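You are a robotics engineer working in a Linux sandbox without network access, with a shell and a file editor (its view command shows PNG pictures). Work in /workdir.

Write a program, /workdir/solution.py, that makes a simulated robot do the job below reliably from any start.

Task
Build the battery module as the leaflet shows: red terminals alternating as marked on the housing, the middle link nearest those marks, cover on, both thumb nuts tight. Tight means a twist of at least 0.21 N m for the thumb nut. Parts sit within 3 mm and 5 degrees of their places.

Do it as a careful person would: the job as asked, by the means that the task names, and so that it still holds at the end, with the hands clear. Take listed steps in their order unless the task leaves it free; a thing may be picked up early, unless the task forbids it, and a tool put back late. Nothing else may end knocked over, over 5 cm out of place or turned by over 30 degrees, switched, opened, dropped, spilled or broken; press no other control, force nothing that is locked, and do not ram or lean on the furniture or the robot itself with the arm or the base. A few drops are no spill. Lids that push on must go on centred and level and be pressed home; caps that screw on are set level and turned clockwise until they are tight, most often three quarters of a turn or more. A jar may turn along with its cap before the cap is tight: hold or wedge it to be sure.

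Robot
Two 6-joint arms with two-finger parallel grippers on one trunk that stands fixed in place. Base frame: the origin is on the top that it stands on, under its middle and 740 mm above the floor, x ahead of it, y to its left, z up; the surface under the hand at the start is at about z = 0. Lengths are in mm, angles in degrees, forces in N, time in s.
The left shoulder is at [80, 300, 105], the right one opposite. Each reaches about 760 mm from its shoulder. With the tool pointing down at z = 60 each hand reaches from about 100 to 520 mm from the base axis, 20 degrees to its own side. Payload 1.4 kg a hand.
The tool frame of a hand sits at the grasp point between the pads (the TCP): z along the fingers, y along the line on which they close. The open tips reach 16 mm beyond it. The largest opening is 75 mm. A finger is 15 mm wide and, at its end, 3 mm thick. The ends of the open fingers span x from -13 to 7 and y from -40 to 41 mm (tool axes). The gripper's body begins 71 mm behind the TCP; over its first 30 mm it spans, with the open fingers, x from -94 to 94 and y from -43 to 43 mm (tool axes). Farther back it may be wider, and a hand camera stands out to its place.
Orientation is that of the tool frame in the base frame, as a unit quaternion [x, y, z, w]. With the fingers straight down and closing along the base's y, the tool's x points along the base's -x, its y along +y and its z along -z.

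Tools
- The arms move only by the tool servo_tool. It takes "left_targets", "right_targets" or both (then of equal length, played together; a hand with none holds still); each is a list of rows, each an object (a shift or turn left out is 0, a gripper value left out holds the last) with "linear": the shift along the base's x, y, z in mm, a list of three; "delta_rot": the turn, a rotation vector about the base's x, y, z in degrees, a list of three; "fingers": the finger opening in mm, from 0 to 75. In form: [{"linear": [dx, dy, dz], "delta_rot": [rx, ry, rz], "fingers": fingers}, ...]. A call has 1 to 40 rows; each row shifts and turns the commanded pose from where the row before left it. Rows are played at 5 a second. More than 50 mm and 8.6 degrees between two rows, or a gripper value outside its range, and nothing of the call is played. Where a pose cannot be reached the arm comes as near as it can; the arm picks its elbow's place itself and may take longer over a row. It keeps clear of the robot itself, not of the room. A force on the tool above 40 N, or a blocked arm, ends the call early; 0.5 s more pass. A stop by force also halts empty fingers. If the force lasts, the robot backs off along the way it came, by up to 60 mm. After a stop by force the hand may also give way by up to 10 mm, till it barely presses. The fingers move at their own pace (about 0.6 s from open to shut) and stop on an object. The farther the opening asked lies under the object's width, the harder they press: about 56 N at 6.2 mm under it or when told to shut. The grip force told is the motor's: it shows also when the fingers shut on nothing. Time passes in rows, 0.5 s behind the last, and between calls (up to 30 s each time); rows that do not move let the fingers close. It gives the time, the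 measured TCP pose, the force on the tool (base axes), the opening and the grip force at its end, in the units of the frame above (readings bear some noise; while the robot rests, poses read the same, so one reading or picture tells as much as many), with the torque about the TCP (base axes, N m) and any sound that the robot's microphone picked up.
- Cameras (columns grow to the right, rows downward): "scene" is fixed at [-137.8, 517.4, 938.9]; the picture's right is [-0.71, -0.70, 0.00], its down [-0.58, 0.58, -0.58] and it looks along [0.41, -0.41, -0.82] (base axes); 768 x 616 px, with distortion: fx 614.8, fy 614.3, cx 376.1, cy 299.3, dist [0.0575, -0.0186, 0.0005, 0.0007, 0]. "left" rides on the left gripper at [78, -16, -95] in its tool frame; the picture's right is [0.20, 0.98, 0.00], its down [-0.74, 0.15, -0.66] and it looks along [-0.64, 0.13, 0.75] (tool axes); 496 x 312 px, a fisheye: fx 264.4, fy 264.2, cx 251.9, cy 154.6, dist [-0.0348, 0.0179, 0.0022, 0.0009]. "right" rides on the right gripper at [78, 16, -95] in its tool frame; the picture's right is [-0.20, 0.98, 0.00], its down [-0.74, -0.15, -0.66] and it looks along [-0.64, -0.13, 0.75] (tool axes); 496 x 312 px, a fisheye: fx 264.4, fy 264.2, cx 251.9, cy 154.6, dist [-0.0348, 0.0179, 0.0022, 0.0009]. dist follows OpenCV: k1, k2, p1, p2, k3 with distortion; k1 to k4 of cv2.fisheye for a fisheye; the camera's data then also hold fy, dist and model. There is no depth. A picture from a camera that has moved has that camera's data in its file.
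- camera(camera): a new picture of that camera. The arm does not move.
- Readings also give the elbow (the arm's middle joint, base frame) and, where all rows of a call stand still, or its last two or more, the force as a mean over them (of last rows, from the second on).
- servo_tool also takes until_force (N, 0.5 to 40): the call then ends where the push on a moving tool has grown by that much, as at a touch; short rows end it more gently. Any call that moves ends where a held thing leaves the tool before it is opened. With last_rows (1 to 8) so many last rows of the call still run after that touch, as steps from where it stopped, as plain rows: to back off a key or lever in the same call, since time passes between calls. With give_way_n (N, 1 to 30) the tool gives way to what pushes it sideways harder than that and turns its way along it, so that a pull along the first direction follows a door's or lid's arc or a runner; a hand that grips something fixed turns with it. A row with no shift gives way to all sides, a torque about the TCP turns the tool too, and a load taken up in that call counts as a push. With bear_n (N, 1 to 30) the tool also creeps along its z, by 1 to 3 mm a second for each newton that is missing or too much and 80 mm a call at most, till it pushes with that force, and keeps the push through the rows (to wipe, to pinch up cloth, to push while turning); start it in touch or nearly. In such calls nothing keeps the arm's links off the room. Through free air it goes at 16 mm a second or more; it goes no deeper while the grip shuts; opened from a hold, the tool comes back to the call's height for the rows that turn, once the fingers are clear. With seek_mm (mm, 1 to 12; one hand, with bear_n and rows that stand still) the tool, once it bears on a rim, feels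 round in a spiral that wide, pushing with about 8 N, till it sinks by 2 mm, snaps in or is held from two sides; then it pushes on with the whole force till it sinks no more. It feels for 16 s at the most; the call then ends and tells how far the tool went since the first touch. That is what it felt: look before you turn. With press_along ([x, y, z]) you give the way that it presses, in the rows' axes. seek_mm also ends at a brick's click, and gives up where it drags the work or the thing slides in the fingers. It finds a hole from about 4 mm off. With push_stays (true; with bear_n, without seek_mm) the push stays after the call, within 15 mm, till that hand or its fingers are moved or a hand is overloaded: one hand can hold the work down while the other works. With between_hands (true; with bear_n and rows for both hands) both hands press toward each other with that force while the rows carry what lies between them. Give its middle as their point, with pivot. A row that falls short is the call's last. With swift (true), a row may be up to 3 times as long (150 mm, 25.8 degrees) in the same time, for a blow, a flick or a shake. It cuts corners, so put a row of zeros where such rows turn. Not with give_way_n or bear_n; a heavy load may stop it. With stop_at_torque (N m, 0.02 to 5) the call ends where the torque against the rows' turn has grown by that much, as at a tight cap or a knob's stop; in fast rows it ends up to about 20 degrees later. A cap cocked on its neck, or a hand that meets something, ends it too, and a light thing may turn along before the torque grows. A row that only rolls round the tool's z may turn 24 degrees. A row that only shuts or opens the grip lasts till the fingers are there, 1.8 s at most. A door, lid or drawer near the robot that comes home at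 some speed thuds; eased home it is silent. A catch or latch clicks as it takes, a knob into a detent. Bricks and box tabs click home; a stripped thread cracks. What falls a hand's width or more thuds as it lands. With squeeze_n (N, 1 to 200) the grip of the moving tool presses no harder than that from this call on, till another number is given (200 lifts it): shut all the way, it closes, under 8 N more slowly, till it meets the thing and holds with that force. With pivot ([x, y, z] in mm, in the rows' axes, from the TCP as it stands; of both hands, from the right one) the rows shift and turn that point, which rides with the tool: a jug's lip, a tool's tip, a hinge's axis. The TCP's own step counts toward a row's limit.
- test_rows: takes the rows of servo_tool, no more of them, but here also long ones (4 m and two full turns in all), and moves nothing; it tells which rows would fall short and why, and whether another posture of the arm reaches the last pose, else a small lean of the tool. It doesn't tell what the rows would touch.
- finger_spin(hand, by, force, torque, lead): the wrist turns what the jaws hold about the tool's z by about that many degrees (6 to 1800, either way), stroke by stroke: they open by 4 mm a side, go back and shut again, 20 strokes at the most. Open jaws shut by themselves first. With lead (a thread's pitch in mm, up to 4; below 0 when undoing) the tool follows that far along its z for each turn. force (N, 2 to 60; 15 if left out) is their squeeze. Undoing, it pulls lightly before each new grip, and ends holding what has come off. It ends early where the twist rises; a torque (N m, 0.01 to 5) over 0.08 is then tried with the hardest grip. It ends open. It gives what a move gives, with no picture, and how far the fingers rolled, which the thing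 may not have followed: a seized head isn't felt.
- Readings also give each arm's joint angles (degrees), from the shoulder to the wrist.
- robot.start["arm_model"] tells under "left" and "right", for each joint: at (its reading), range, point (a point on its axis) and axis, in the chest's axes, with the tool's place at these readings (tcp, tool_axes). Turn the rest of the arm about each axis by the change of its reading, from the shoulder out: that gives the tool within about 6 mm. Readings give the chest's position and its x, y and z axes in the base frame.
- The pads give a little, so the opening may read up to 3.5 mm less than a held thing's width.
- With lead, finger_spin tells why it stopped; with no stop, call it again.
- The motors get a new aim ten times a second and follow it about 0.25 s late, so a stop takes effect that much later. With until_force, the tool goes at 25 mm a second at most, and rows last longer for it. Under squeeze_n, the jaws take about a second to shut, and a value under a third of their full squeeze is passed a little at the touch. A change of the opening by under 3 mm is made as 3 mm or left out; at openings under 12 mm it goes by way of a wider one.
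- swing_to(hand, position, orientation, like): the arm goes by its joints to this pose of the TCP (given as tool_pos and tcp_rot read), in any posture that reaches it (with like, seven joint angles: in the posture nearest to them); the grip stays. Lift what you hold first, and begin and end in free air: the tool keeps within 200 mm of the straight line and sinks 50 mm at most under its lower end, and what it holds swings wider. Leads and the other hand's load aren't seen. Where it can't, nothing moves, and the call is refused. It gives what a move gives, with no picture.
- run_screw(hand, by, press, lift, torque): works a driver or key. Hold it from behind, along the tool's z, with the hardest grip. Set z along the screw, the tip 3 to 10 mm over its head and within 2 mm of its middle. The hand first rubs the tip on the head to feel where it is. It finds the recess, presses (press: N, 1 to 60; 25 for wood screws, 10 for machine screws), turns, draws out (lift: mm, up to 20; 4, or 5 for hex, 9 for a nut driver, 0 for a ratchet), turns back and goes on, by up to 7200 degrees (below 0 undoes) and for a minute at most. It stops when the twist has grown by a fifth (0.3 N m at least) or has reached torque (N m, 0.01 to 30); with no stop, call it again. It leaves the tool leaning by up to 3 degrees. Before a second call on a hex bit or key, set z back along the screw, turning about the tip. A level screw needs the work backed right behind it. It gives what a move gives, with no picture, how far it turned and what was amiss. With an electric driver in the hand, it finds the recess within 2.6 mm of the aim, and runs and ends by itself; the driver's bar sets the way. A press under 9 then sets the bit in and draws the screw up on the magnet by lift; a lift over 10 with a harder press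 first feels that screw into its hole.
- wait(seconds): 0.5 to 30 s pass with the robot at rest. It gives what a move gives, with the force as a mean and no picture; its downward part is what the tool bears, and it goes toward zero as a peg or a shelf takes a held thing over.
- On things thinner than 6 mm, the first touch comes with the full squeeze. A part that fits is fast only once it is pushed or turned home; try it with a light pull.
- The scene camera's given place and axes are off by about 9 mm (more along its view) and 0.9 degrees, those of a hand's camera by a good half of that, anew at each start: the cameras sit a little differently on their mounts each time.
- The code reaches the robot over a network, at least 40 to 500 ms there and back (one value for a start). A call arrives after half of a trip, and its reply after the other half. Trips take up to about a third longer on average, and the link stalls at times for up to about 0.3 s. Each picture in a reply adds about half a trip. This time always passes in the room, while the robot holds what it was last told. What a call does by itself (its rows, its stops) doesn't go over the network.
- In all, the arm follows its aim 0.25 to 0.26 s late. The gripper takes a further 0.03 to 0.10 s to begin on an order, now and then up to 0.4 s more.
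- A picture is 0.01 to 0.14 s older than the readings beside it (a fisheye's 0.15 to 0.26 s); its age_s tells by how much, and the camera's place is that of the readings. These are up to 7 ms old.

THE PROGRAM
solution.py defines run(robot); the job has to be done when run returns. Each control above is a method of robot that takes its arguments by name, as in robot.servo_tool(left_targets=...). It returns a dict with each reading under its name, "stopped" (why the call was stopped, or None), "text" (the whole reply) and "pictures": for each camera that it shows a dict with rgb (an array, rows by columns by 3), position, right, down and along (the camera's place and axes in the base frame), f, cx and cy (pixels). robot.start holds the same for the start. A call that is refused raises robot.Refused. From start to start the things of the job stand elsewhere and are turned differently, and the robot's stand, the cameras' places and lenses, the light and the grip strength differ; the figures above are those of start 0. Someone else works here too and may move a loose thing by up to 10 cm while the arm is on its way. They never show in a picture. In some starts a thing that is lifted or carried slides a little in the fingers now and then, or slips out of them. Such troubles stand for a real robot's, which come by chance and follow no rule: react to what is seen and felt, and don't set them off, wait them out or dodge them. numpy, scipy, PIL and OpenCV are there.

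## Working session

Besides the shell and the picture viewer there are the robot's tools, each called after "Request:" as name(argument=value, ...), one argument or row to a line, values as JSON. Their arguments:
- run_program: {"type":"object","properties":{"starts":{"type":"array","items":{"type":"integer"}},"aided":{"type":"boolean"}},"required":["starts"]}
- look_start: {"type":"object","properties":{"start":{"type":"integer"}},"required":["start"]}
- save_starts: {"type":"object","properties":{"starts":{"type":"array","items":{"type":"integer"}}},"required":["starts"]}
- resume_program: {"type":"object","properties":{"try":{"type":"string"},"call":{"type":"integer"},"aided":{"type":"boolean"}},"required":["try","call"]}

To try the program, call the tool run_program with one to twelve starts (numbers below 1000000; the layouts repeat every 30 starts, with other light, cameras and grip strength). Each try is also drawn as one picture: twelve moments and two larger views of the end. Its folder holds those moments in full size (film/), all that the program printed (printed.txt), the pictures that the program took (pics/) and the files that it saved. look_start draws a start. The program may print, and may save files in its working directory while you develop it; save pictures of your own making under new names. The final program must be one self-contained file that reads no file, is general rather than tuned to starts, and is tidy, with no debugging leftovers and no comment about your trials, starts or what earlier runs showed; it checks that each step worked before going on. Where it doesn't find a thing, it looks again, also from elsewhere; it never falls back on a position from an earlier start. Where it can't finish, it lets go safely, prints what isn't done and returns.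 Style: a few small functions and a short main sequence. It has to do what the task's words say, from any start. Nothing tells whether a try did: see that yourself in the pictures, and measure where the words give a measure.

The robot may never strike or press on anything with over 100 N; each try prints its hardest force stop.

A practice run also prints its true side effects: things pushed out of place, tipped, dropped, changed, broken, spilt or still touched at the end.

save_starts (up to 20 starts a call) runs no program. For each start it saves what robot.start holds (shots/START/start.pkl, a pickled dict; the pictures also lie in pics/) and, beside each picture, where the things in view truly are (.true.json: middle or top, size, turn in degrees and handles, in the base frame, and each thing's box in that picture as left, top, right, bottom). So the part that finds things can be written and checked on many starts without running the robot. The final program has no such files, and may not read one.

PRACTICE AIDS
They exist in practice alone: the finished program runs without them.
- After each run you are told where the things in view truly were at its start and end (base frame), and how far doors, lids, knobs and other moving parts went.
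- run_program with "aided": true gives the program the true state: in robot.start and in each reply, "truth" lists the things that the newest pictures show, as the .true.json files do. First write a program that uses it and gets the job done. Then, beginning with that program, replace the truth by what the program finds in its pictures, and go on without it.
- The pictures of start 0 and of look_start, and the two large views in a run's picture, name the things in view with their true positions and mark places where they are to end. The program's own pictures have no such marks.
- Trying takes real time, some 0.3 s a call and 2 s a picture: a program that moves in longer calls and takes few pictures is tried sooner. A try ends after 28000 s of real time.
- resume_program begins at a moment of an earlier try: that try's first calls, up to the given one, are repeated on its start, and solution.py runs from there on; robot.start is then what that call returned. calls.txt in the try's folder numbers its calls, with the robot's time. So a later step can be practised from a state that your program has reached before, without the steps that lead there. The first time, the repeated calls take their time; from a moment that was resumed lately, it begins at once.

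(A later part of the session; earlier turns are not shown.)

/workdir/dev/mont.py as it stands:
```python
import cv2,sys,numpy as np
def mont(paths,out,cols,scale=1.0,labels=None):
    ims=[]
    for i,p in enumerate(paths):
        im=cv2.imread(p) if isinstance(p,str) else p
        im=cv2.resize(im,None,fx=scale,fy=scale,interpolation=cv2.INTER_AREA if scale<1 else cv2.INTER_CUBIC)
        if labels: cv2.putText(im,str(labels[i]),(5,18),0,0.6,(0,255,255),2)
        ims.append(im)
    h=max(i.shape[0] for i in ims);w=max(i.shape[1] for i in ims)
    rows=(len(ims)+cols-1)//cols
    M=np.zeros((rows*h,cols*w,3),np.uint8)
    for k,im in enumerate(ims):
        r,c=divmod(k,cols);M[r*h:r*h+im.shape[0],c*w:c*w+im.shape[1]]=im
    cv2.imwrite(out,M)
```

Request:
run_program(
  starts=[54,84,114,81,111,89,69,92,88,71],
  aided=true,
)

```text
start 54: the program ran to its end; ended at 2355 s after 868 calls; force stops 0; side effects: none; picture: runs/038_start54/film.png
truly, at the start (base frame, mm): small cell middle [518.0, 109.0, 54.0], turned -121.0 degrees; small cell middle [175.0, 196.0, 54.0], turned 130.0 degrees; small cell middle [295.0, 188.0, 54.0], turned 16.0 degrees; small cell middle [484.0, 40.0, 54.0], turned -64.0 degrees; cell separator middle [490.0, -347.0, 55.0], turned -92.0 degrees; cell link middle [185.0, -402.0, 9.0], turned 179.0 degrees; cell separator middle [489.0, -389.0, 55.0], turned -92.0 degrees; cell link middle [252.0, -493.0, 9.0], turned 145.0 degrees; cell separator middle [487.0, -431.0, 55.0], turned -92.0 degrees; cell link middle [69.0, -531.0, 9.0], turned 141.0 degrees; module cover middle [248.0, -257.0, 13.0], turned -94.0 degrees; thumb nut middle [129.0, -237.0, 8.0], turned 20.0 degrees; thumb nut middle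 [295.0, 62.0, 8.0], turned 147.0 degrees; slotted holder middle [489.0, -389.0, 17.0], turned -92.0 degrees; module housing middle [373.0, -200.0, 77.0], turned -90.0 degrees
truly, at the end (base frame, mm): small cell middle [373.0, -181.0, 70.0], turned 90.0 degrees; small cell middle [373.0, -256.0, 70.0], turned 90.0 degrees; small cell middle [373.0, -143.0, 70.0], turned -90.0 degrees; small cell middle [373.0, -219.0, 70.0], turned -90.0 degrees; cell separator middle [373.0, -200.0, 63.0], turned -90.0 degrees; cell link middle [389.0, -162.0, 123.0], turned -90.0 degrees; cell separator middle [373.0, -237.0, 63.0], turned -90.0 degrees; cell link middle [356.0, -200.0, 123.0], turned -90.0 degrees; cell separator middle [373.0, -161.0, 63.0], turned -90.0 degrees; cell link middle [389.0, -238.0, 123.0], turned -89.0 degrees; module cover middle [373.0, -201.0, 145.0], turned -89.0 degrees; thumb nut middle [373.0, -303.0, 145.0], turned -52.0 degrees; thumb nut middle [373.0, -97.0, 145.0], turned 136.0 degrees; module housing middle [373.0, -200.0, 77.0], turned -90.0 degrees; slotted holder middle [489.0, -389.0, 17.0], turned -92.0 degrees; leaflet middle [642.0, -200.0, 133.0], turned -90.0 degrees
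Mishap: the link stands otherwise than it seemed
Nut tightened with 0.41 N m
Mishap: a move fell short
Mishap: a move fell short
Mishap: the left arm finds no place to look from
Mishap: the left arm finds no place to look from
Mishap: a move fell short
Mishap: the nut stands otherwise than it seemed
Nut tightened with 0.47 N m
The module is built.
real 3314.3491945266724

start 84: the program ran to its end; ended at 2117 s after 802 calls; force stops 0; side effects: none; picture: runs/038_start84/film.png
truly, at the start (base frame, mm): small cell middle [518.0, 109.0, 54.0], turned -121.0 degrees; small cell middle [175.0, 196.0, 54.0], turned 130.0 degrees; small cell middle [295.0, 188.0, 54.0], turned 16.0 degrees; small cell middle [484.0, 40.0, 54.0], turned -64.0 degrees; cell separator middle [490.0, -347.0, 55.0], turned -92.0 degrees; cell link middle [185.0, -402.0, 9.0], turned 179.0 degrees; cell separator middle [489.0, -389.0, 55.0], turned -92.0 degrees; cell link middle [252.0, -493.0, 9.0], turned 145.0 degrees; cell separator middle [487.0, -431.0, 55.0], turned -92.0 degrees; cell link middle [69.0, -531.0, 9.0], turned 141.0 degrees; module cover middle [248.0, -257.0, 13.0], turned -94.0 degrees; thumb nut middle [129.0, -237.0, 8.0], turned 20.0 degrees; thumb nut middle [295.0, 62.0, 8.0], turned 147.0 degrees; slotted holder middle [489.0, -389.0, 17.0], turned -92.0 degrees; module housing middle [373.0, -200.0, 77.0], turned -90.0 degrees
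truly, at the end (base frame, mm): small cell middle [373.0, -180.0, 70.0], turned 90.0 degrees; small cell middle [372.0, -257.0, 70.0], turned 90.0 degrees; small cell middle [373.0, -143.0, 70.0], turned -90.0 degrees; small cell middle [373.0, -219.0, 70.0], turned -90.0 degrees; cell separator middle [373.0, -200.0, 63.0], turned -90.0 degrees; cell link middle [388.0, -161.0, 123.0], turned -90.0 degrees; cell separator middle [373.0, -161.0, 63.0], turned -90.0 degrees; cell link middle [357.0, -200.0, 123.0], turned -90.0 degrees; cell separator middle [373.0, -237.0, 63.0], turned -90.0 degrees; cell link middle [388.0, -238.0, 123.0], turned -91.0 degrees; module cover middle [373.0, -201.0, 145.0], turned 90.0 degrees; thumb nut middle [373.0, -97.0, 145.0], turned 143.0 degrees; thumb nut middle [373.0, -303.0, 145.0], turned 104.0 degrees; module housing middle [373.0, -200.0, 77.0], turned -90.0 degrees; slotted holder middle [489.0, -389.0, 17.0], turned -92.0 degrees; leaflet middle [642.0, -200.0, 133.0], turned -90.0 degrees
Mishap: the link stands otherwise than it seemed
Nut tightened with 0.42 N m
Mishap: a move fell short
Nut tightened with 0.47 N m
The module is built.
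real 2742.594706058502

start 114: the program ran to its end; ended at 2548 s after 952 calls; force stops 0; side effects: none; picture: runs/038_start114/film.png
truly, at the start (base frame, mm): small cell middle [518.0, 109.0, 54.0], turned -121.0 degrees; small cell middle [175.0, 196.0, 54.0], turned 130.0 degrees; small cell middle [295.0, 188.0, 54.0], turned 16.0 degrees; small cell middle [484.0, 40.0, 54.0], turned -64.0 degrees; cell separator middle [490.0, -347.0, 55.0], turned -92.0 degrees; cell link middle [185.0, -402.0, 9.0], turned 179.0 degrees; cell separator middle [489.0, -389.0, 55.0], turned -92.0 degrees; cell link middle [252.0, -493.0, 9.0], turned 145.0 degrees; cell separator middle [487.0, -431.0, 55.0], turned -92.0 degrees; cell link middle [69.0, -531.0, 9.0], turned 141.0 degrees; module cover middle [248.0, -257.0, 13.0], turned -94.0 degrees; thumb nut middle [129.0, -237.0, 8.0], turned 20.0 degrees; thumb nut middle [295.0, 62.0, 8.0], turned 147.0 degrees; slotted holder middle [489.0, -389.0, 17.0], turned -92.0 degrees; module housing middle [373.0, -200.0, 77.0], turned -90.0 degrees
truly, at the end (base frame, mm): small cell middle [373.0, -180.0, 70.0], turned 90.0 degrees; small cell middle [373.0, -256.0, 70.0], turned 90.0 degrees; small cell middle [373.0, -142.0, 70.0], turned -90.0 degrees; small cell middle [373.0, -219.0, 70.0], turned -90.0 degrees; cell separator middle [373.0, -237.0, 63.0], turned -90.0 degrees; cell link middle [390.0, -238.0, 123.0], turned -90.0 degrees; cell separator middle [373.0, -199.0, 63.0], turned -90.0 degrees; cell link middle [388.0, -161.0, 123.0], turned -90.0 degrees; cell separator middle [373.0, -162.0, 63.0], turned -90.0 degrees; cell link middle [358.0, -200.0, 123.0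], turned -89.0 degrees; module cover middle [373.0, -200.0, 145.0], turned -90.0 degrees; thumb nut middle [373.0, -97.0, 145.0], turned 83.0 degrees; thumb nut middle [373.0, -303.0, 145.0], turned 104.0 degrees; module housing middle [373.0, -200.0, 77.0], turned -90.0 degrees; slotted holder middle [489.0, -389.0, 17.0], turned -92.0 degrees; leaflet middle [642.0, -200.0, 133.0], turned -90.0 degrees
Nut tightened with 0.44 N m
Mishap: a move fell short
Mishap: a move fell short
Nut tightened with 0.43 N m
The module is built.
real 3317.6691558361053

start 81: the program ran to its end; ended at 2694 s after 868 calls; force stops 0; side effects: none; picture: runs/038_start81/film.png
truly, at the start (base frame, mm): small cell middle [209.0, 454.0, 54.0], turned 28.0 degrees; small cell middle [370.0, 349.0, 54.0], turned -98.0 degrees; small cell middle [463.0, 270.0, 54.0], turned 151.0 degrees; small cell middle [283.0, 480.0, 54.0], turned 105.0 degrees; cell separator middle [407.0, -53.0, 55.0], turned -70.0 degrees; cell link middle [259.0, -78.0, 9.0], turned 82.0 degrees; cell separator middle [422.0, -93.0, 55.0], turned -70.0 degrees; cell link middle [232.0, -152.0, 9.0], turned -120.0 degrees; cell separator middle [436.0, -132.0, 55.0], turned -70.0 degrees; cell link middle [63.0, -163.0, 9.0], turned -150.0 degrees; module cover middle [205.0, 229.0, 13.0], turned 104.0 degrees; thumb nut middle [192.0, 26.0, 8.0], turned 4.0 degrees; thumb nut middle [261.0, 57.0, 8.0], turned 22.0 degrees; module housing middle [373.0, 150.0, 77.0], turned -90.0 degrees; slotted holder middle [422.0, -93.0, 17.0], turned -70.0 degrees; leaflet middle [635.0, 143.0, 133.0], turned -89.0 degrees
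truly, at the end (base frame, mm): small cell middle [373.0, 207.0, 70.0], turned -90.0 degrees; small cell middle [373.0, 131.0, 70.0], turned -90.0 degrees; small cell middle [372.0, 169.0, 70.0], turned 90.0 degrees; small cell middle [373.0, 94.0, 70.0], turned 90.0 degrees; cell separator middle [373.0, 189.0, 63.0], turned -90.0 degrees; cell link middle [357.0, 150.0, 123.0], turned 91.0 degrees; cell separator middle [373.0, 150.0, 63.0], turned -90.0 degrees; cell link middle [388.0, 188.0, 123.0], turned -90.0 degrees; cell separator middle [373.0, 112.0, 63.0], turned -90.0 degrees; cell link middle [390.0, 113.0, 123.0], turned -91.0 degrees; module cover middle [373.0, 150.0, 145.0], turned 90.0 degrees; thumb nut middle [373.0, 253.0, 145.0], turned 73.0 degrees; thumb nut middle [373.0, 47.0, 145.0], turned 50.0 degrees; module housing middle [373.0, 150.0, 77.0], turned -90.0 degrees; slotted holder middle [422.0, -93.0, 17.0], turned -70.0 degrees
Mishap: the cell is no longer where it was
Mishap: stopped in row 6 (left hand): the held thing left the tool; the commanded pose is now the measured one
Mishap: a move fell short
Mishap: a move fell short
Mishap: the link is no longer where it was
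Nut tightened with 0.41 N m
Nut tightened with 0.46 N m
The module is built.
real 3031.7650434970856

start 111: the program ran to its end; ended at 2257 s after 787 calls; force stops 0; side effects: none; picture: runs/038_start111/film.png
truly, at the start (base frame, mm): small cell middle [209.0, 454.0, 54.0], turned 28.0 degrees; small cell middle [371.0, 349.0, 54.0], turned -97.0 degrees; small cell middle [463.0, 270.0, 54.0], turned 151.0 degrees; small cell middle [283.0, 480.0, 54.0], turned 105.0 degrees; cell separator middle [407.0, -53.0, 55.0], turned -70.0 degrees; cell link middle [259.0, -78.0, 9.0], turned 82.0 degrees; cell separator middle [422.0, -93.0, 55.0], turned -70.0 degrees; cell link middle [232.0, -152.0, 9.0], turned -120.0 degrees; cell separator middle [436.0, -132.0, 55.0], turned -70.0 degrees; cell link middle [63.0, -163.0, 9.0], turned -150.0 degrees; module cover middle [205.0, 229.0, 13.0], turned 104.0 degrees; thumb nut middle [192.0, 26.0, 8.0], turned 4.0 degrees; thumb nut middle [261.0, 57.0, 8.0], turned 22.0 degrees; module housing middle [373.0, 150.0, 77.0], turned -90.0 degrees; slotted holder middle [422.0, -93.0, 17.0], turned -70.0 degrees; leaflet middle [635.0, 143.0, 133.0], turned -89.0 degrees
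truly, at the end (base frame, mm): small cell middle [372.0, 206.0, 70.0], turned -90.0 degrees; small cell middle [372.0, 131.0, 70.0], turned -90.0 degrees; small cell middle [372.0, 168.0, 70.0], turned 90.0 degrees; small cell middle [372.0, 93.0, 70.0], turned 90.0 degrees; cell separator middle [373.0, 187.0, 63.0], turned -90.0 degrees; cell link middle [388.0, 187.0, 123.0], turned 90.0 degrees; cell separator middle [373.0, 149.0, 63.0], turned -90.0 degrees; cell link middle [388.0, 111.0, 123.0], turned -90.0 degrees; cell separator middle [373.0, 111.0, 63.0], turned -90.0 degrees; cell link middle [356.0, 149.0, 123.0], turned -90.0 degrees; module cover middle [372.0, 150.0, 145.0], turned 90.0 degrees; thumb nut middle [373.0, 47.0, 145.0], turned 131.0 degrees; thumb nut middle [373.0, 253.0, 145.0], turned 72.0 degrees; module housing middle [373.0, 150.0, 77.0], turned -90.0 degrees; slotted holder middle [422.0, -93.0, 17.0], turned -70.0 degrees
Mishap: a move fell short
Mishap: stopped in row 12 (left hand): the held thing left the tool; the commanded pose is now the measured one
Nut tightened with 0.41 N m
Mishap: the nut stands otherwise than it seemed
Nut tightened with 0.46 N m
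The module is built.
real 2564.5707228183746

start 89: the program ran to its end; ended at 2191 s after 744 calls; force stops 0; side effects: none; picture: runs/038_start89/film.png
truly, at the start (base frame, mm): small cell middle [488.0, 350.0, 54.0], turned 97.0 degrees; small cell middle [602.0, 304.0, 54.0], turned 102.0 degrees; small cell middle [337.0, 507.0, 54.0], turned 126.0 degrees; small cell middle [521.0, 426.0, 54.0], turned 148.0 degrees; cell separator middle [318.0, -80.0, 55.0], turned -154.0 degrees; cell link middle [141.0, 235.0, 9.0], turned 25.0 degrees; cell separator middle [280.0, -98.0, 55.0], turned -154.0 degrees; cell link middle [207.0, -20.0, 9.0], turned -93.0 degrees; cell separator middle [242.0, -117.0, 55.0], turned -154.0 degrees; cell link middle [16.0, -94.0, 9.0], turned -66.0 degrees; module cover middle [313.0, 255.0, 13.0], turned -137.0 degrees; thumb nut middle [342.0, 393.0, 8.0], turned -69.0 degrees; thumb nut middle [170.0, 149.0, 8.0], turned 35.0 degrees; module housing middle [405.0, 161.0, 77.0], turned -135.0 degrees; slotted holder middle [280.0, -98.0, 17.0], turned -154.0 degrees; leaflet middle [579.0, 66.0, 133.0], turned -134.0 degrees
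truly, at the end (base frame, mm): small cell middle [419.0, 174.0, 70.0], turned 45.0 degrees; small cell middle [445.0, 201.0, 70.0], turned -135.0 degrees; small cell middle [365.0, 121.0, 70.0], turned 45.0 degrees; small cell middle [392.0, 148.0, 70.0], turned -135.0 degrees; cell separator middle [432.0, 188.0, 63.0], turned -135.0 degrees; cell link middle [444.0, 176.0, 123.0], turned 45.0 degrees; cell separator middle [406.0, 161.0, 63.0], turned -135.0 degrees; cell link middle [390.0, 123.0, 123.0], turned -135.0 degrees; cell separator middle [378.0, 134.0, 63.0], turned -135.0 degrees; cell link middle [394.0, 171.0, 123.0], turned 45.0 degrees; module cover middle [404.0, 161.0, 145.0], turned -135.0 degrees; thumb nut middle [478.0, 234.0, 145.0], turned -82.0 degrees; thumb nut middle [332.0, 88.0, 145.0], turned 97.0 degrees; module housing middle [405.0, 161.0, 77.0], turned -135.0 degrees; slotted holder middle [280.0, -98.0, 17.0], turned -154.0 degrees
Nut tightened with 0.44 N m
Nut tightened with 0.42 N m
The module is built.
real 2690.0548779964447

start 69: the program ran to its end; ended at 2065 s after 725 calls; force stops 0; side effects: none; picture: runs/038_start69/film.png
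truly, at the start (base frame, mm): small cell middle [472.0, 411.0, 54.0], turned 142.0 degrees; small cell middle [589.0, 513.0, 54.0], turned -179.0 degrees; small cell middle [371.0, 628.0, 54.0], turned 70.0 degrees; small cell middle [186.0, 218.0, 54.0], turned -21.0 degrees; cell separator middle [474.0, -48.0, 55.0], turned -85.0 degrees; cell link middle [205.0, 77.0, 9.0], turned -122.0 degrees; cell separator middle [478.0, -90.0, 55.0], turned -85.0 degrees; cell link middle [228.0, -20.0, 9.0], turned 34.0 degrees; cell separator middle [481.0, -132.0, 55.0], turned -85.0 degrees; cell link middle [145.0, -226.0, 9.0], turned -50.0 degrees; module cover middle [157.0, 552.0, 13.0], turned 53.0 degrees; thumb nut middle [491.0, 80.0, 8.0], turned -16.0 degrees; thumb nut middle [138.0, 89.0, 8.0], turned -47.0 degrees; module housing middle [373.0, 200.0, 77.0], turned -90.0 degrees; slotted holder middle [478.0, -90.0, 17.0], turned -85.0 degrees; leaflet middle [637.0, 215.0, 133.0], turned -90.0 degrees
truly, at the end (base frame, mm): small cell middle [373.0, 219.0, 70.0], turned 90.0 degrees; small cell middle [372.0, 257.0, 70.0], turned -90.0 degrees; small cell middle [372.0, 144.0, 70.0], turned 90.0 degrees; small cell middle [372.0, 182.0, 70.0], turned -90.0 degrees; cell separator middle [373.0, 238.0, 63.0], turned -90.0 degrees; cell link middle [357.0, 200.0, 123.0], turned -90.0 degrees; cell separator middle [373.0, 200.0, 63.0], turned -90.0 degrees; cell link middle [389.0, 238.0, 123.0], turned 90.0 degrees; cell separator middle [372.0, 163.0, 63.0], turned -90.0 degrees; cell link middle [389.0, 162.0, 123.0], turned 90.0 degrees; module cover middle [372.0, 201.0, 145.0], turned -90.0 degrees; thumb nut middle [373.0, 97.0, 145.0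], turned 58.0 degrees; thumb nut middle [373.0, 303.0, 145.0], turned 16.0 degrees; module housing middle [373.0, 200.0, 77.0], turned -90.0 degrees; leaflet middle [637.0, 215.0, 133.0], turned -90.0 degrees; slotted holder middle [478.0, -90.0, 17.0], turned -85.0 degrees
Nut tightened with 0.46 N m
Nut tightened with 0.42 N m
The module is built.
real 2470.5431084632874

start 92: the program ran to its end; ended at 1664 s after 499 calls; force stops 0; side effects: none; picture: runs/038_start92/film.png
truly, at the start (base frame, mm): small cell middle [364.0, 250.0, 54.0], turned -27.0 degrees; small cell middle [154.0, 180.0, 54.0], turned -57.0 degrees; small cell middle [272.0, 76.0, 54.0], turned 123.0 degrees; small cell middle [468.0, -17.0, 54.0], turned 83.0 degrees; cell separator middle [444.0, -316.0, 55.0], turned -75.0 degrees; cell link middle [155.0, -299.0, 9.0], turned -75.0 degrees; cell separator middle [455.0, -357.0, 55.0], turned -75.0 degrees; cell link middle [358.0, -339.0, 9.0], turned -44.0 degrees; cell separator middle [466.0, -397.0, 55.0], turned -75.0 degrees; cell link middle [345.0, -411.0, 9.0], turned 33.0 degrees; module cover middle [156.0, -77.0, 13.0], turned 127.0 degrees; thumb nut middle [436.0, 169.0, 8.0], turned 150.0 degrees; thumb nut middle [265.0, -260.0, 8.0], turned 177.0 degrees; slotted holder middle [455.0, -357.0, 17.0], turned -75.0 degrees; module housing middle [373.0, -100.0, 77.0], turned -90.0 degrees; leaflet middle [638.0, -73.0, 133.0], turned -90.0 degrees
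truly, at the end (base frame, mm): small cell middle [373.0, -43.0, 70.0], turned -91.0 degrees; small cell middle [373.0, -119.0, 70.0], turned -90.0 degrees; small cell middle [373.0, -157.0, 70.0], turned 90.0 degrees; small cell middle [373.0, -81.0, 70.0], turned 90.0 degrees; cell separator middle [373.0, -62.0, 63.0], turned -90.0 degrees; cell link middle [155.0, -299.0, 9.0], turned -75.0 degrees; cell separator middle [373.0, -100.0, 63.0], turned -90.0 degrees; cell link middle [356.0, -99.0, 123.0], turned 91.0 degrees; cell separator middle [373.0, -138.0, 63.0], turned -90.0 degrees; cell link middle [388.0, -138.0, 123.0], turned 90.0 degrees; module cover middle [156.0, -77.0, 13.0], turned 127.0 degrees; thumb nut middle [436.0, 169.0, 8.0], turned 150.0 degrees; thumb nut middle [265.0, -260.0, 8.0], turned 177.0 degrees; module housing middle [373.0, -100.0, 77.0], turned -90.0 degrees; slotted holder middle [455.0, -357.0, 17.0], turned -75.0 degrees
Mishap: a move fell short
Mishap: a move fell short
Mishap: the left arm finds no place to look from
Mishap: the left arm finds no place to look from
Mishap: the left arm finds no place to look from
Mishap: the left arm finds no place to look from
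Mishap: the left arm finds no place to look from
Mishap: the left arm finds no place to look from
Mishap: the left arm finds no place to look from
Mishap: the left arm finds no place to look from
Mishap: the left arm finds no place to look from
Mishap: the left arm finds no place to look from
Mishap: the left arm finds no place to look from
Mishap: the left arm finds no place to look from
Mishap: the left arm finds no place to look from
Mishap: the left arm finds no place to look from
Mishap: the left arm finds no place to look from
Mishap: the left arm finds no place to look from
Mishap: the left arm finds no place to look from
Not done: not every link gets into its place; 1 x link not fitted; 1 x cover not fitted; 2 x nut not fitted
real 2309.0774540901184

start 88: the program ran to its end; ended at 1839 s after 676 calls; force stops 0; side effects: none; picture: runs/038_start88/film.png
truly, at the start (base frame, mm): small cell middle [279.0, 343.0, 54.0], turned -64.0 degrees; small cell middle [388.0, 312.0, 54.0], turned 62.0 degrees; small cell middle [478.0, 95.0, 54.0], turned -163.0 degrees; small cell middle [295.0, 435.0, 54.0], turned 104.0 degrees; cell separator middle [420.0, -143.0, 55.0], turned -71.0 degrees; cell link middle [169.0, -90.0, 9.0], turned 34.0 degrees; cell separator middle [434.0, -183.0, 55.0], turned -71.0 degrees; cell link middle [284.0, -140.0, 9.0], turned -53.0 degrees; cell separator middle [448.0, -223.0, 55.0], turned -71.0 degrees; cell link middle [324.0, -254.0, 9.0], turned -10.0 degrees; module cover middle [257.0, 87.0, 13.0], turned -89.0 degrees; thumb nut middle [167.0, 268.0, 8.0], turned 11.0 degrees; thumb nut middle [175.0, 66.0, 8.0], turned 153.0 degrees; slotted holder middle [434.0, -183.0, 17.0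], turned -71.0 degrees; module housing middle [373.0, 100.0, 77.0], turned -90.0 degrees; leaflet middle [619.0, 67.0, 133.0], turned -91.0 degrees
truly, at the end (base frame, mm): small cell middle [372.0, 157.0, 70.0], turned -90.0 degrees; small cell middle [372.0, 43.0, 70.0], turned 90.0 degrees; small cell middle [373.0, 81.0, 70.0], turned -90.0 degrees; small cell middle [372.0, 119.0, 70.0], turned 90.0 degrees; cell separator middle [372.0, 99.0, 63.0], turned -90.0 degrees; cell link middle [388.0, 138.0, 123.0], turned 90.0 degrees; cell separator middle [373.0, 61.0, 63.0], turned -90.0 degrees; cell link middle [356.0, 99.0, 123.0], turned -89.0 degrees; cell separator middle [372.0, 138.0, 63.0], turned -90.0 degrees; cell link middle [388.0, 63.0, 123.0], turned 89.0 degrees; module cover middle [373.0, 101.0, 145.0], turned -90.0 degrees; thumb nut middle [373.0, -3.0, 145.0], turned -2.0 degrees; thumb nut middle [373.0, 203.0, 145.0], turned -146.0 degrees; slotted holder middle [434.0, -183.0, 17.0], turned -71.0 degrees; module housing middle [373.0, 100.0, 77.0], turned -90.0 degrees
Mishap: the separator stands otherwise than it seemed
Mishap: the separator stands otherwise than it seemed
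Mishap: the link is no longer where it was
Nut tightened with 0.42 N m
Nut tightened with 0.44 N m
The module is built.
real 2216.590974330902

start 71: the program ran to its end; ended at 2323 s after 781 calls; force stops 0; side effects: none; picture: runs/038_start71/film.png
truly, at the start (base frame, mm): small cell middle [253.0, 32.0, 54.0], turned 148.0 degrees; small cell middle [534.0, 371.0, 54.0], turned -88.0 degrees; small cell middle [170.0, 40.0, 54.0], turned 82.0 degrees; small cell middle [468.0, 257.0, 54.0], turned 77.0 degrees; cell separator middle [490.0, -242.0, 55.0], turned -89.0 degrees; cell link middle [156.0, -139.0, 9.0], turned -150.0 degrees; cell separator middle [491.0, -284.0, 55.0], turned -89.0 degrees; cell link middle [366.0, -212.0, 9.0], turned -144.0 degrees; cell separator middle [492.0, -326.0, 55.0], turned -89.0 degrees; cell link middle [167.0, -254.0, 9.0], turned 125.0 degrees; module cover middle [209.0, 213.0, 13.0], turned 77.0 degrees; thumb nut middle [480.0, 5.0, 8.0], turned -100.0 degrees; thumb nut middle [222.0, -69.0, 8.0], turned 77.0 degrees; slotted holder middle [491.0, -284.0, 17.0], turned -89.0 degrees; module housing middle [373.0, 0.0, 77.0], turned -90.0 degrees; leaflet middle [646.0, -78.0, 133.0], turned -89.0 degrees
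truly, at the end (base frame, mm): small cell middle [373.0, 57.0, 70.0], turned -90.0 degrees; small cell middle [372.0, -19.0, 70.0], turned -90.0 degrees; small cell middle [373.0, -58.0, 70.0], turned 90.0 degrees; small cell middle [372.0, 19.0, 70.0], turned 90.0 degrees; cell separator middle [373.0, 38.0, 63.0], turned -90.0 degrees; cell link middle [389.0, 38.0, 123.0], turned -92.0 degrees; cell separator middle [373.0, -38.0, 63.0], turned -90.0 degrees; cell link middle [387.0, -38.0, 123.0], turned -89.0 degrees; cell separator middle [372.0, -1.0, 63.0], turned -90.0 degrees; cell link middle [355.0, -1.0, 123.0], turned -90.0 degrees; module cover middle [372.0, -1.0, 145.0], turned 90.0 degrees; thumb nut middle [373.0, 103.0, 145.0], turned -34.0 degrees; thumb nut middle [373.0, -103.0, 145.0], turned 69.0 degrees; slotted holder middle [491.0, -284.0, 17.0], turned -89.0 degrees
Mishap: a move fell short
Mishap: the cover does not go into its place
Nut tightened with 0.45 N m
Nut tightened with 0.42 N m
The module is built.
real 2664.8349442481995
```

```bash
cd /workdir; ls; wc -l src/*; ls dev | head -150; cat dev/build.py; cat dev/off.py
```

```text
dev
pics
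runs
shots
solution.py
src
start0
   88 src/a_frames.py
   76 src/b_shapes.py
  114 src/c_parts.py
  243 src/d_view.py
  214 src/e_arm.py
  308 src/f_plan.py
  158 src/g_find.py
  223 src/h_bench.py
  412 src/i_work.py
   16 src/j_main.py
 1852 total
a.png
b.png
ba.py
build.py
cal1.pkl
cal2.pkl
cam.py
caps.pkl
ckname.py
dims.json
dims2.json
dv.py
dv2.py
e1.py
e21.py
e22.py
e23.py
e24.py
e25.py
e26.py
e27.py
e28.py
e29.py
e30.py
e31.py
e32.py
e33.py
e34.py
e35.py
e36.py
e37.py
e38.py
e39.py
e40.py
ed.py
ev.py
ev0.py
ev2.py
explib.py
fake.py
fing.py
geo.py
hba.pkl
hsv.pkl
hviews.pkl
kin.py
kin2.py
l0.png
l1.png
lay.py
lg.py
m0.png
m1.png
m2.png
mont.py
nt.sh
o1.txt
o2.txt
off.py
p1.py
p2.py
plot.py
rp.py
spy.py
src_029
src_034
src_038
t1.py
t10.py
t11.py
t12.py
t13.py
t14.py
t15.py
t16.py
t17.py
t18.py
t19.py
t2.py
t20.py
t21.py
t22.py
t23.py
t24.py
t25.py
t26.py
t27.py
t28.py
t29.py
t3.py
t30.py
t31.py
t32.py
t33.py
t34.py
t35.py
t36.py
t4.py
t40.py
t41.py
t42.py
t43.py
t44.py
t45.py
t46.py
t47.py
t48.py
t49.py
t5.py
t50.py
t51.py
t52.py
t53.py
t54.py
t55.py
t56.py
t57.py
t58.py
t59.py
t6.py
t60.py
t61.py
t62.py
t63.py
t64.py
t65.py
t66.py
t67.py
t68.py
t69.py
t7.py
t70.py
t71.py
t72.py
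t73.py
t74.py
t75.py
t8.py
t9.py
vis.py
x1.py
x10.py
x11.py
x12.py
x13.py
x2.py
x3.py
x4.py
x5.py
x9.py
import glob,sys
def lib(): return ''.join(open(f).read() for f in sorted(glob.glob('/workdir/src/*.py')))
if __name__=='__main__':
    s=lib()
    for f in sys.argv[1:]: s+='\n\n'+open(f).read()
    open('/workdir/solution.py','w').write(s)
# offline: restore a checkpoint and feed the logged replies from there
import os,sys,pickle
import build;exec(build.lib());exec(open('/workdir/dev/spy.py').read())
from mont import mont
os.makedirs('/tmp/rp',exist_ok=True);os.chdir('/tmp/rp')
def note(*a): print(' '.join(' '.join(map(_f,a)).split()).replace('[ ','[').replace('-0. ','0 ').replace('. ',' '))
def checkpoint(*a): pass
_L={}
def at(run,ck):
    d='/workdir/runs/'+run
    if d not in _L: _L.clear();_L[d]=pickle.load(open(d+'/log.pkl','rb'))
    L=_L[d];k0=int(''.join(c for c in ck if c.isdigit()))
    class Rb:
        start=L[0][2];Refused=KeyError;k=k0
        def __getattr__(s,n):
            if n=='first' or n.startswith('__'): raise AttributeError
            def call(**kw):
                s.k+=1;assert L[s.k][0]==n,(s.k,n,L[s.k][0]);return L[s.k][2]
            return call
    LOG[:]=L[:k0+1]
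    b=restore(d+'/'+ck+'.pkl',Rb())
    for a in b.arms:
        if a.load: a.load.pose=a.tool()@a.grip
    return b
```

```bash
cd /workdir/src; cat a_frames.py b_shapes.py c_parts.py
```

```text
"""Builds the battery module: separators, cells, links, cover, thumb nuts.

Every part has a solid model whose outline is fitted to the edges in the pictures. The housing
is the landmark that calibrates the arms. Lengths are in mm and angles in degrees.
"""
import contextlib
import copy
import functools
import itertools
from collections import namedtuple

import cv2
import numpy as np
from numpy.linalg import inv, norm
from scipy.spatial.transform import Rotation


class Trouble(Exception):
    """A step did not work."""


class Barred(Trouble):
    """An arm has no free way."""


class Moved(Trouble):
    """A part is not where the plan has it."""


# ---------------------------------------------------------------- frames

def shift(x=0.0, y=0.0, z=0.0):
    pose = np.eye(4)
    pose[:3, 3] = x, y, z
    return pose


def turn(axis, degrees):
    """The turn about axis 0, 1 or 2; an array of angles gives an array of turns."""
    angle = np.radians(degrees)
    i, j = (axis + 1) % 3, (axis + 2) % 3
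    pose = np.tile(np.eye(4), np.shape(angle) + (1, 1))
    pose[..., i, i] = pose[..., j, j] = np.cos(angle)
    pose[..., j, i] = np.sin(angle)
    pose[..., i, j] = -np.sin(angle)
    return pose


def frame(position, axes):
    pose = shift(*position)
    pose[:3, :3] = axes
    return pose


def to_pose(step):
    """The pose for a step of six numbers: a shift and a rotation vector."""
    return frame(step[:3], Rotation.from_rotvec(step[3:], degrees=True).as_matrix())


def to_step(pose):
    spin = Rotation.from_matrix(pose[..., :3, :3]).as_rotvec(degrees=True)
    return np.concatenate([pose[..., :3, 3], spin], -1)


def carry(pose, points):
    """Points of a frame, seen from outside it; the pose may be an array of poses."""
    return np.asarray(points, float) @ pose[..., :3, :3].swapaxes(-1, -2) + pose[..., None, :3, 3]


def blend(first, second, share):
    """The pose that share of the way from the first to the second."""
    return first @ to_pose(share * to_step(inv(first) @ second))


def apart(first, second):
    """The distance and the angle between two poses."""
    step = to_step(inv(first) @ second)
    return np.array([norm(step[:3]), norm(step[3:])])


def yaw(pose):
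    return np.degrees(np.arctan2(pose[1, 0], pose[0, 0]))


def unit(vectors):
    return vectors / (norm(vectors, axis=-1, keepdims=True) + 1e-12)


# ---------------------------------------------------------------- shapes

# A HOLE is darker than what is round it; OTHER is any colour; BULK is for rough shapes that are not fitted.
TABLE, STEEL, BLACK, AMBER, RED, BLUE, TAN, ORANGE, COPPER, BRASS, YELLOW, PAPER, HOLE, OTHER, BULK = range(15)


def prism(corners, bottom, top, colour):
    return [(x, y, bottom) for x, y in corners], [(x, y, top) for x, y in corners], colour


def box(x, y, length, width, bottom, top, colour):
    signs = (-1, -1), (1, -1), (1, 1), (-1, 1)
    return prism([(x + i * length / 2, y + j * width / 2) for i, j in signs], bottom, top, colour)


def rod(x, y, radius, bottom, top, colour, sides=12):
    angles = np.arange(sides) * 2 * np.pi / sides
    return prism(np.c_[x + radius * np.cos(angles), y + radius * np.sin(angles)], bottom, top, colour)


class Model:
    """Convex solids, each given by its bottom ring, top ring and colour, with a margin to keep."""

    def __init__(self, solids, margin=0):
        self.margin = margin
        self.solids = [(np.array(low, float), np.array(high, float), colour) for low, high, colour in solids]
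        normals, offsets, edges = [], [], []
        for low, high, _ in self.solids:
            low2, high2 = np.roll(low, -1, 0), np.roll(high, -1, 0)
            faces = np.vstack([np.cross(high2 - low, high - low2),
                               np.cross(low, low2).sum(0), np.cross(high, high2).sum(0)])
            middles = np.vstack([(low + low2 + high + high2) / 4, low.mean(0), high.mean(0)])
            faces = unit(faces * ((middles - middles[-2:].mean(0)) * faces).sum(1, keepdims=True))
            normals.append(faces)
            offsets.append((faces * middles).sum(1))
            sides = faces[:-2]
            for edge in ((low, low2, sides, faces[-2]), (high, high2, sides, faces[-1]),
                         (low, high, sides, np.roll(sides, 1, 0))):
                edges.append(np.stack(np.broadcast_arrays(*edge), 1))
        self.first_face = np.cumsum([0] + [len(faces) for faces in normals[:-1]])
        self.normals, self.offsets, self.edges = np.vstack(normals), np.concatenate(offsets), np.vstack(edges)
        self.colours = np.array([colour for _, _, colour in solids])
        self.edge_colours = np.repeat(self.colours, [3 * len(low) for low, _, _ in solids])
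        self.low, self.high = self.edges[:, 0].min(0), self.edges[:, 0].max(0)
        self.middle, self.radius = (self.low + self.high) / 2, norm(self.high - self.low) / 2

    def distance(self, points):
        """How far the points lie outside (negative: inside); near corners it errs on the low side."""
        heights = self.normals @ points.T - self.offsets[:, None]
        return np.min([solid.max(0) for solid in np.split(heights, self.first_face[1:])], axis=0)

    def cast(self, pose, rays):
        """Depth and colour where rays from the origin first meet the model at this pose."""
        slopes = (rays @ pose[:3, :3] @ self.normals.T).astype(np.float32)
        slopes[slopes == 0] = 1e-9
        depths = (self.offsets - self.normals @ inv(pose)[:3, 3]).astype(np.float32) / slopes
        enter = np.maximum.reduceat(np.where(slopes < 0, depths, 0), self.first_face, 1)
        leave = np.minimum.reduceat(np.where(slopes > 0, depths, 1e5), self.first_face, 1)
        enter[enter >= leave] = np.inf
        return enter.min(1), self.colours[enter.argmin(1)]

    def skin(self):
        """Points all over the surface."""
        points, spacing = [], 9 + 1.3 * self.margin
        for low, high, _ in self.solids:
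            quads = [(low[k - 1], low[k], high[k - 1], high[k]) for k in range(len(low))]
            quads += [ring[np.array([0, 1, 3, 2]) * len(ring) // 4] for ring in (low, high)]
            for a, b, c, d in quads:
                for t in np.linspace(0, 1, int(max(norm(c - a), norm(d - b)) / spacing) + 2):
                    start, end = a + t * (c - a), b + t * (d - b)
                    points.append(np.linspace(start, end, int(norm(end - start) / spacing) + 2))
        points = np.vstack(points)
        return points[np.unique(np.round(points / (0.6 * spacing)), axis=0, return_index=True)[1]]


PITCH, FLOOR, RIM, POST, SHOULDER, STUD = 38.3, 16, 55.5, 102.5, 132.5, 148
CELL_TOP, TERMINAL, ROW, COVER_THICK = 98, 108, 16, 5
SLOTS = [shift(x, 0, 8) for x in (-42, 0, 42)]
BOTH = -1, 1
# The leaflet's steps, with the seats in the housing's frame; its marks are on the side of negative y.
SEATS = {
    'separator': [shift(k * PITCH, 0, FLOOR) for k in (-1, 0, 1)],
    'cell': [shift((k - 1.5) * PITCH, 0, FLOOR) @ turn(2, 180 * k) for k in range(4)],
    'link': [shift(k * PITCH, ROW if k else -ROW, FLOOR + CELL_TOP) for k in (-1, 0, 1)],
    'cover': [shift(0, 0, SHOULDER)],
    'nut': [shift(POST * i, 0, SHOULDER + COVER_THICK) for i in BOTH]}

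MODELS = {
    'housing': Model(
        [box(0, 0, 287.4, 127.3, 0, 6, STEEL), box(0, 0, 240, 100, 6, FLOOR, STEEL)]
        + [box(100 * i, 57 * j, 28.7, 12, 6, 17, AMBER) for i in BOTH for j in BOTH]
        + [box(127.6 * i, 0, 12, 58.8, 6, 17, AMBER) for i in BOTH]
        + [box(0, 30.7 * j, 149, 3.5, FLOOR, RIM, BLACK) for j in BOTH]
        + [box(72.8 * i, 0, 3.5, 64.8, FLOOR, RIM, BLACK) for i in BOTH]
        + [box(k * PITCH, 0, 11, 62, FLOOR, RIM - 2, BLACK) for k in (-1, 0, 1)]
        + [box(k * PITCH, -32.4, 28, .4, 22.8, 44.7, RED) for k in (-1.5, .5)]
        + [rod(POST * i, 0, 7.25, FLOOR, SHOULDER, STEEL, 6) for i in BOTH]
        + [rod(POST * i, 0, 3, SHOULDER, STUD, STEEL, 8) for i in BOTH]),
    'leaflet': Model(
        [([(-210, -95, 0), (210, -95, 0), (210, -88, 0), (-210, -88, 0)],
          [(-210, 56, 262), (210, 56, 262), (210, 63, 262), (-210, 63, 262)], PAPER),
         box(0, 4, 420, 184, 0, 3, BULK), box(0, 20, 300, 8, 0, 180, BULK)]),
    'holder': Model([box(0, 0, 123, 70, 0, 7.5, STEEL), box(0, 0, 99, 69, 7.5, 32, STEEL)]),
    'separator': Model([box(0, 0, 4, 55.4, 0, 93.7, TAN)]),
    'cell': Model(
        [box(0, 0, 25.6, 55.4, 0, 96, BLUE), box(0, 0, 24.5, 54, 96, 96.3, STEEL),
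         box(0, -ROW, 21.3, 20.3, 96, CELL_TOP, RED), box(0, ROW, 21.3, 20.3, 96, CELL_TOP, BLACK)]
        + [rod(0, ROW * j, 3.5, CELL_TOP, TERMINAL, STEEL, 8) for j in BOTH]),
    'link': Model(
        [box(0, 0, 56, 17, 0, 2, COPPER), box(0, 0, 17.3, 16.5, 2, 16.5, ORANGE)]
        + [rod(19.1 * i, 0, 4.9, 1.9, 2.1, OTHER) for i in BOTH]),
    'cover': Model(
        [box(0, 0, 232, 58, 4.5, COVER_THICK, OTHER), box(0, 0, 60, 12.4, COVER_THICK, 25, BLACK)]
        + [prism([(82 * i - 7.3, -7), (82 * i + 7.3, -7), (82 * i, 6.5)], 5, 5.1, YELLOW) for i in BOTH]),
    'nut': Model(
        [rod(0, 0, 14.1, 5, 16, BRASS, 20), rod(0, 0, 6.6, .1, 5, BRASS)]
        + [rod(0, 0, 2.8, z, z + .1, HOLE) for z in (0, 16)]),
    'mast': Model([rod(0, 0, 50, 0, 45, BULK), rod(0, 0, 42, 45, 75, BULK),
                   (rod(0, 0, 26, 75, 650, BULK, 8)[0], rod(-200, 0, 30, 75, 650, BULK, 8)[1], BULK)]),
    'wall': Model([box(0, 100, 2000, 200, 0, 900, BULK)]),
}

# Cuts through a finger, from its tip: z, front and back x, inner and outer y beyond the gap.
FINGER_CUTS = [(14.2, 5.7, -5.5, .1, 2.9), (-1.6, 5.7, -19.6, .2, 5.5),
               (-15.1, 6.1, -32, 1.1, 8.1), (-51, 6.1, -64.3, 3.2, 23.1)]


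def finger(sign):
    rings = [[(front, sign * inner, z), (front, sign * outer, z), (back, sign * outer, z), (back, sign * inner, z)]
             for z, front, back, inner, outer in FINGER_CUTS]
    solids = [(low, high, BLACK) for low, high in zip(rings, rings[1:])]
    return Model(solids + [box(-45, sign * 14, 103, 26, -68, -51, BULK)])


FINGERS = {sign: finger(sign) for sign in BOTH}
GRIPPER = Model([box(-42, 0, 94, 90, -95, -66, BULK), rod(-44, 0, 32, -170, -95, BULK, 8)], 6)
CAMERA = Model([box(0, 0, 30, 30, -26, 4, BULK)], 4)
LINKS = [Model([rod(0, 0, 54, -105, 40, BULK)], 3)] + [Model([solid], 15) for solid in (
    box(0, 0, 64, 84, 25, 295, BULK), box(-52, 0, 76, 70, -20, 275, BULK),
    box(0, 0, 64, 70, -25, 50, BULK), box(-32, 0, 126, 60, -30, 30, BULK))]
# The space round an arm's foot plate that the robot keeps its hands out of.
OVAL = np.array([(35, 92), (22, 105), (-22, 105), (-35, 92), (-35, -92), (-22, -105), (22, -105), (35, -92)])
FOOT = Model([prism(OVAL, -105, -61, BULK),
              (prism(OVAL, -61, 0, BULK)[0], prism(OVAL * (.63, .88), 0, -48, BULK)[1], BULK)])


class Thing:
    """Something with a shape and a pose; once it is part of the module it also has a seat."""

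    def __init__(self, kind, pose, model=None, margin=0, rest=np.eye(4)):
        self.kind, self.pose, self.model, self.margin = kind, pose, model or MODELS[kind], margin
        self.rest, self.seat, self.mishaps = rest, None, []
        self.round = kind == 'nut' and abs(rest[2, 2]) > .5


def lying(kind, pose):
    """The part, turned like this pose, with its first solid over the origin and its lowest point on the bench."""
    corners, middle = carry(pose, MODELS[kind].edges[:, 0]), np.mean(MODELS[kind].solids[0][:2], axis=(0, 1))
    return shift(*-carry(pose, middle)[0, :2], -corners[:, 2].min()) @ pose


# The ways in which a part can come to rest: upright first, then fallen over.
RESTS = {kind: [SLOTS[1] if kind == 'separator' else shift()] + [lying(kind, turn(*fall)) for fall in falls]
         for kind, falls in {'holder': [], 'cover': [], 'separator': [], 'link': [(0, 90), (0, 180)],
                             'cell': itertools.product((0, 1), (90, -90)), 'nut': [(1, 90), (1, 180)]}.items()}


def upright(pose):
    return pose[2, 2] > .5


def bodies(things, upset=False):
    """The things as one rigid body on the bench: as it rests now and, if it may be upset, in every other way."""
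    first = things[0]
    rests = sorted(RESTS[first.kind], key=lambda rest: -rest[2, :3] @ first.pose[2, :3])
    for rest in rests if upset else rests[:1]:
        slots = [rest @ inv(first.pose) @ thing.pose for thing in things]
        solids = [(carry(slot, low), carry(slot, high), colour)
                  for thing, slot in zip(things, slots) for low, high, colour in thing.model.solids]
        yield Thing(first.kind, first.pose @ inv(rests[0]), Model(solids), rest=rest)


def move_together(things, pose):
    """Moves the things as one rigid body, so that the first gets this pose."""
    change = pose @ inv(things[0].pose)
    for thing in things:
        thing.pose = change @ thing.pose
```

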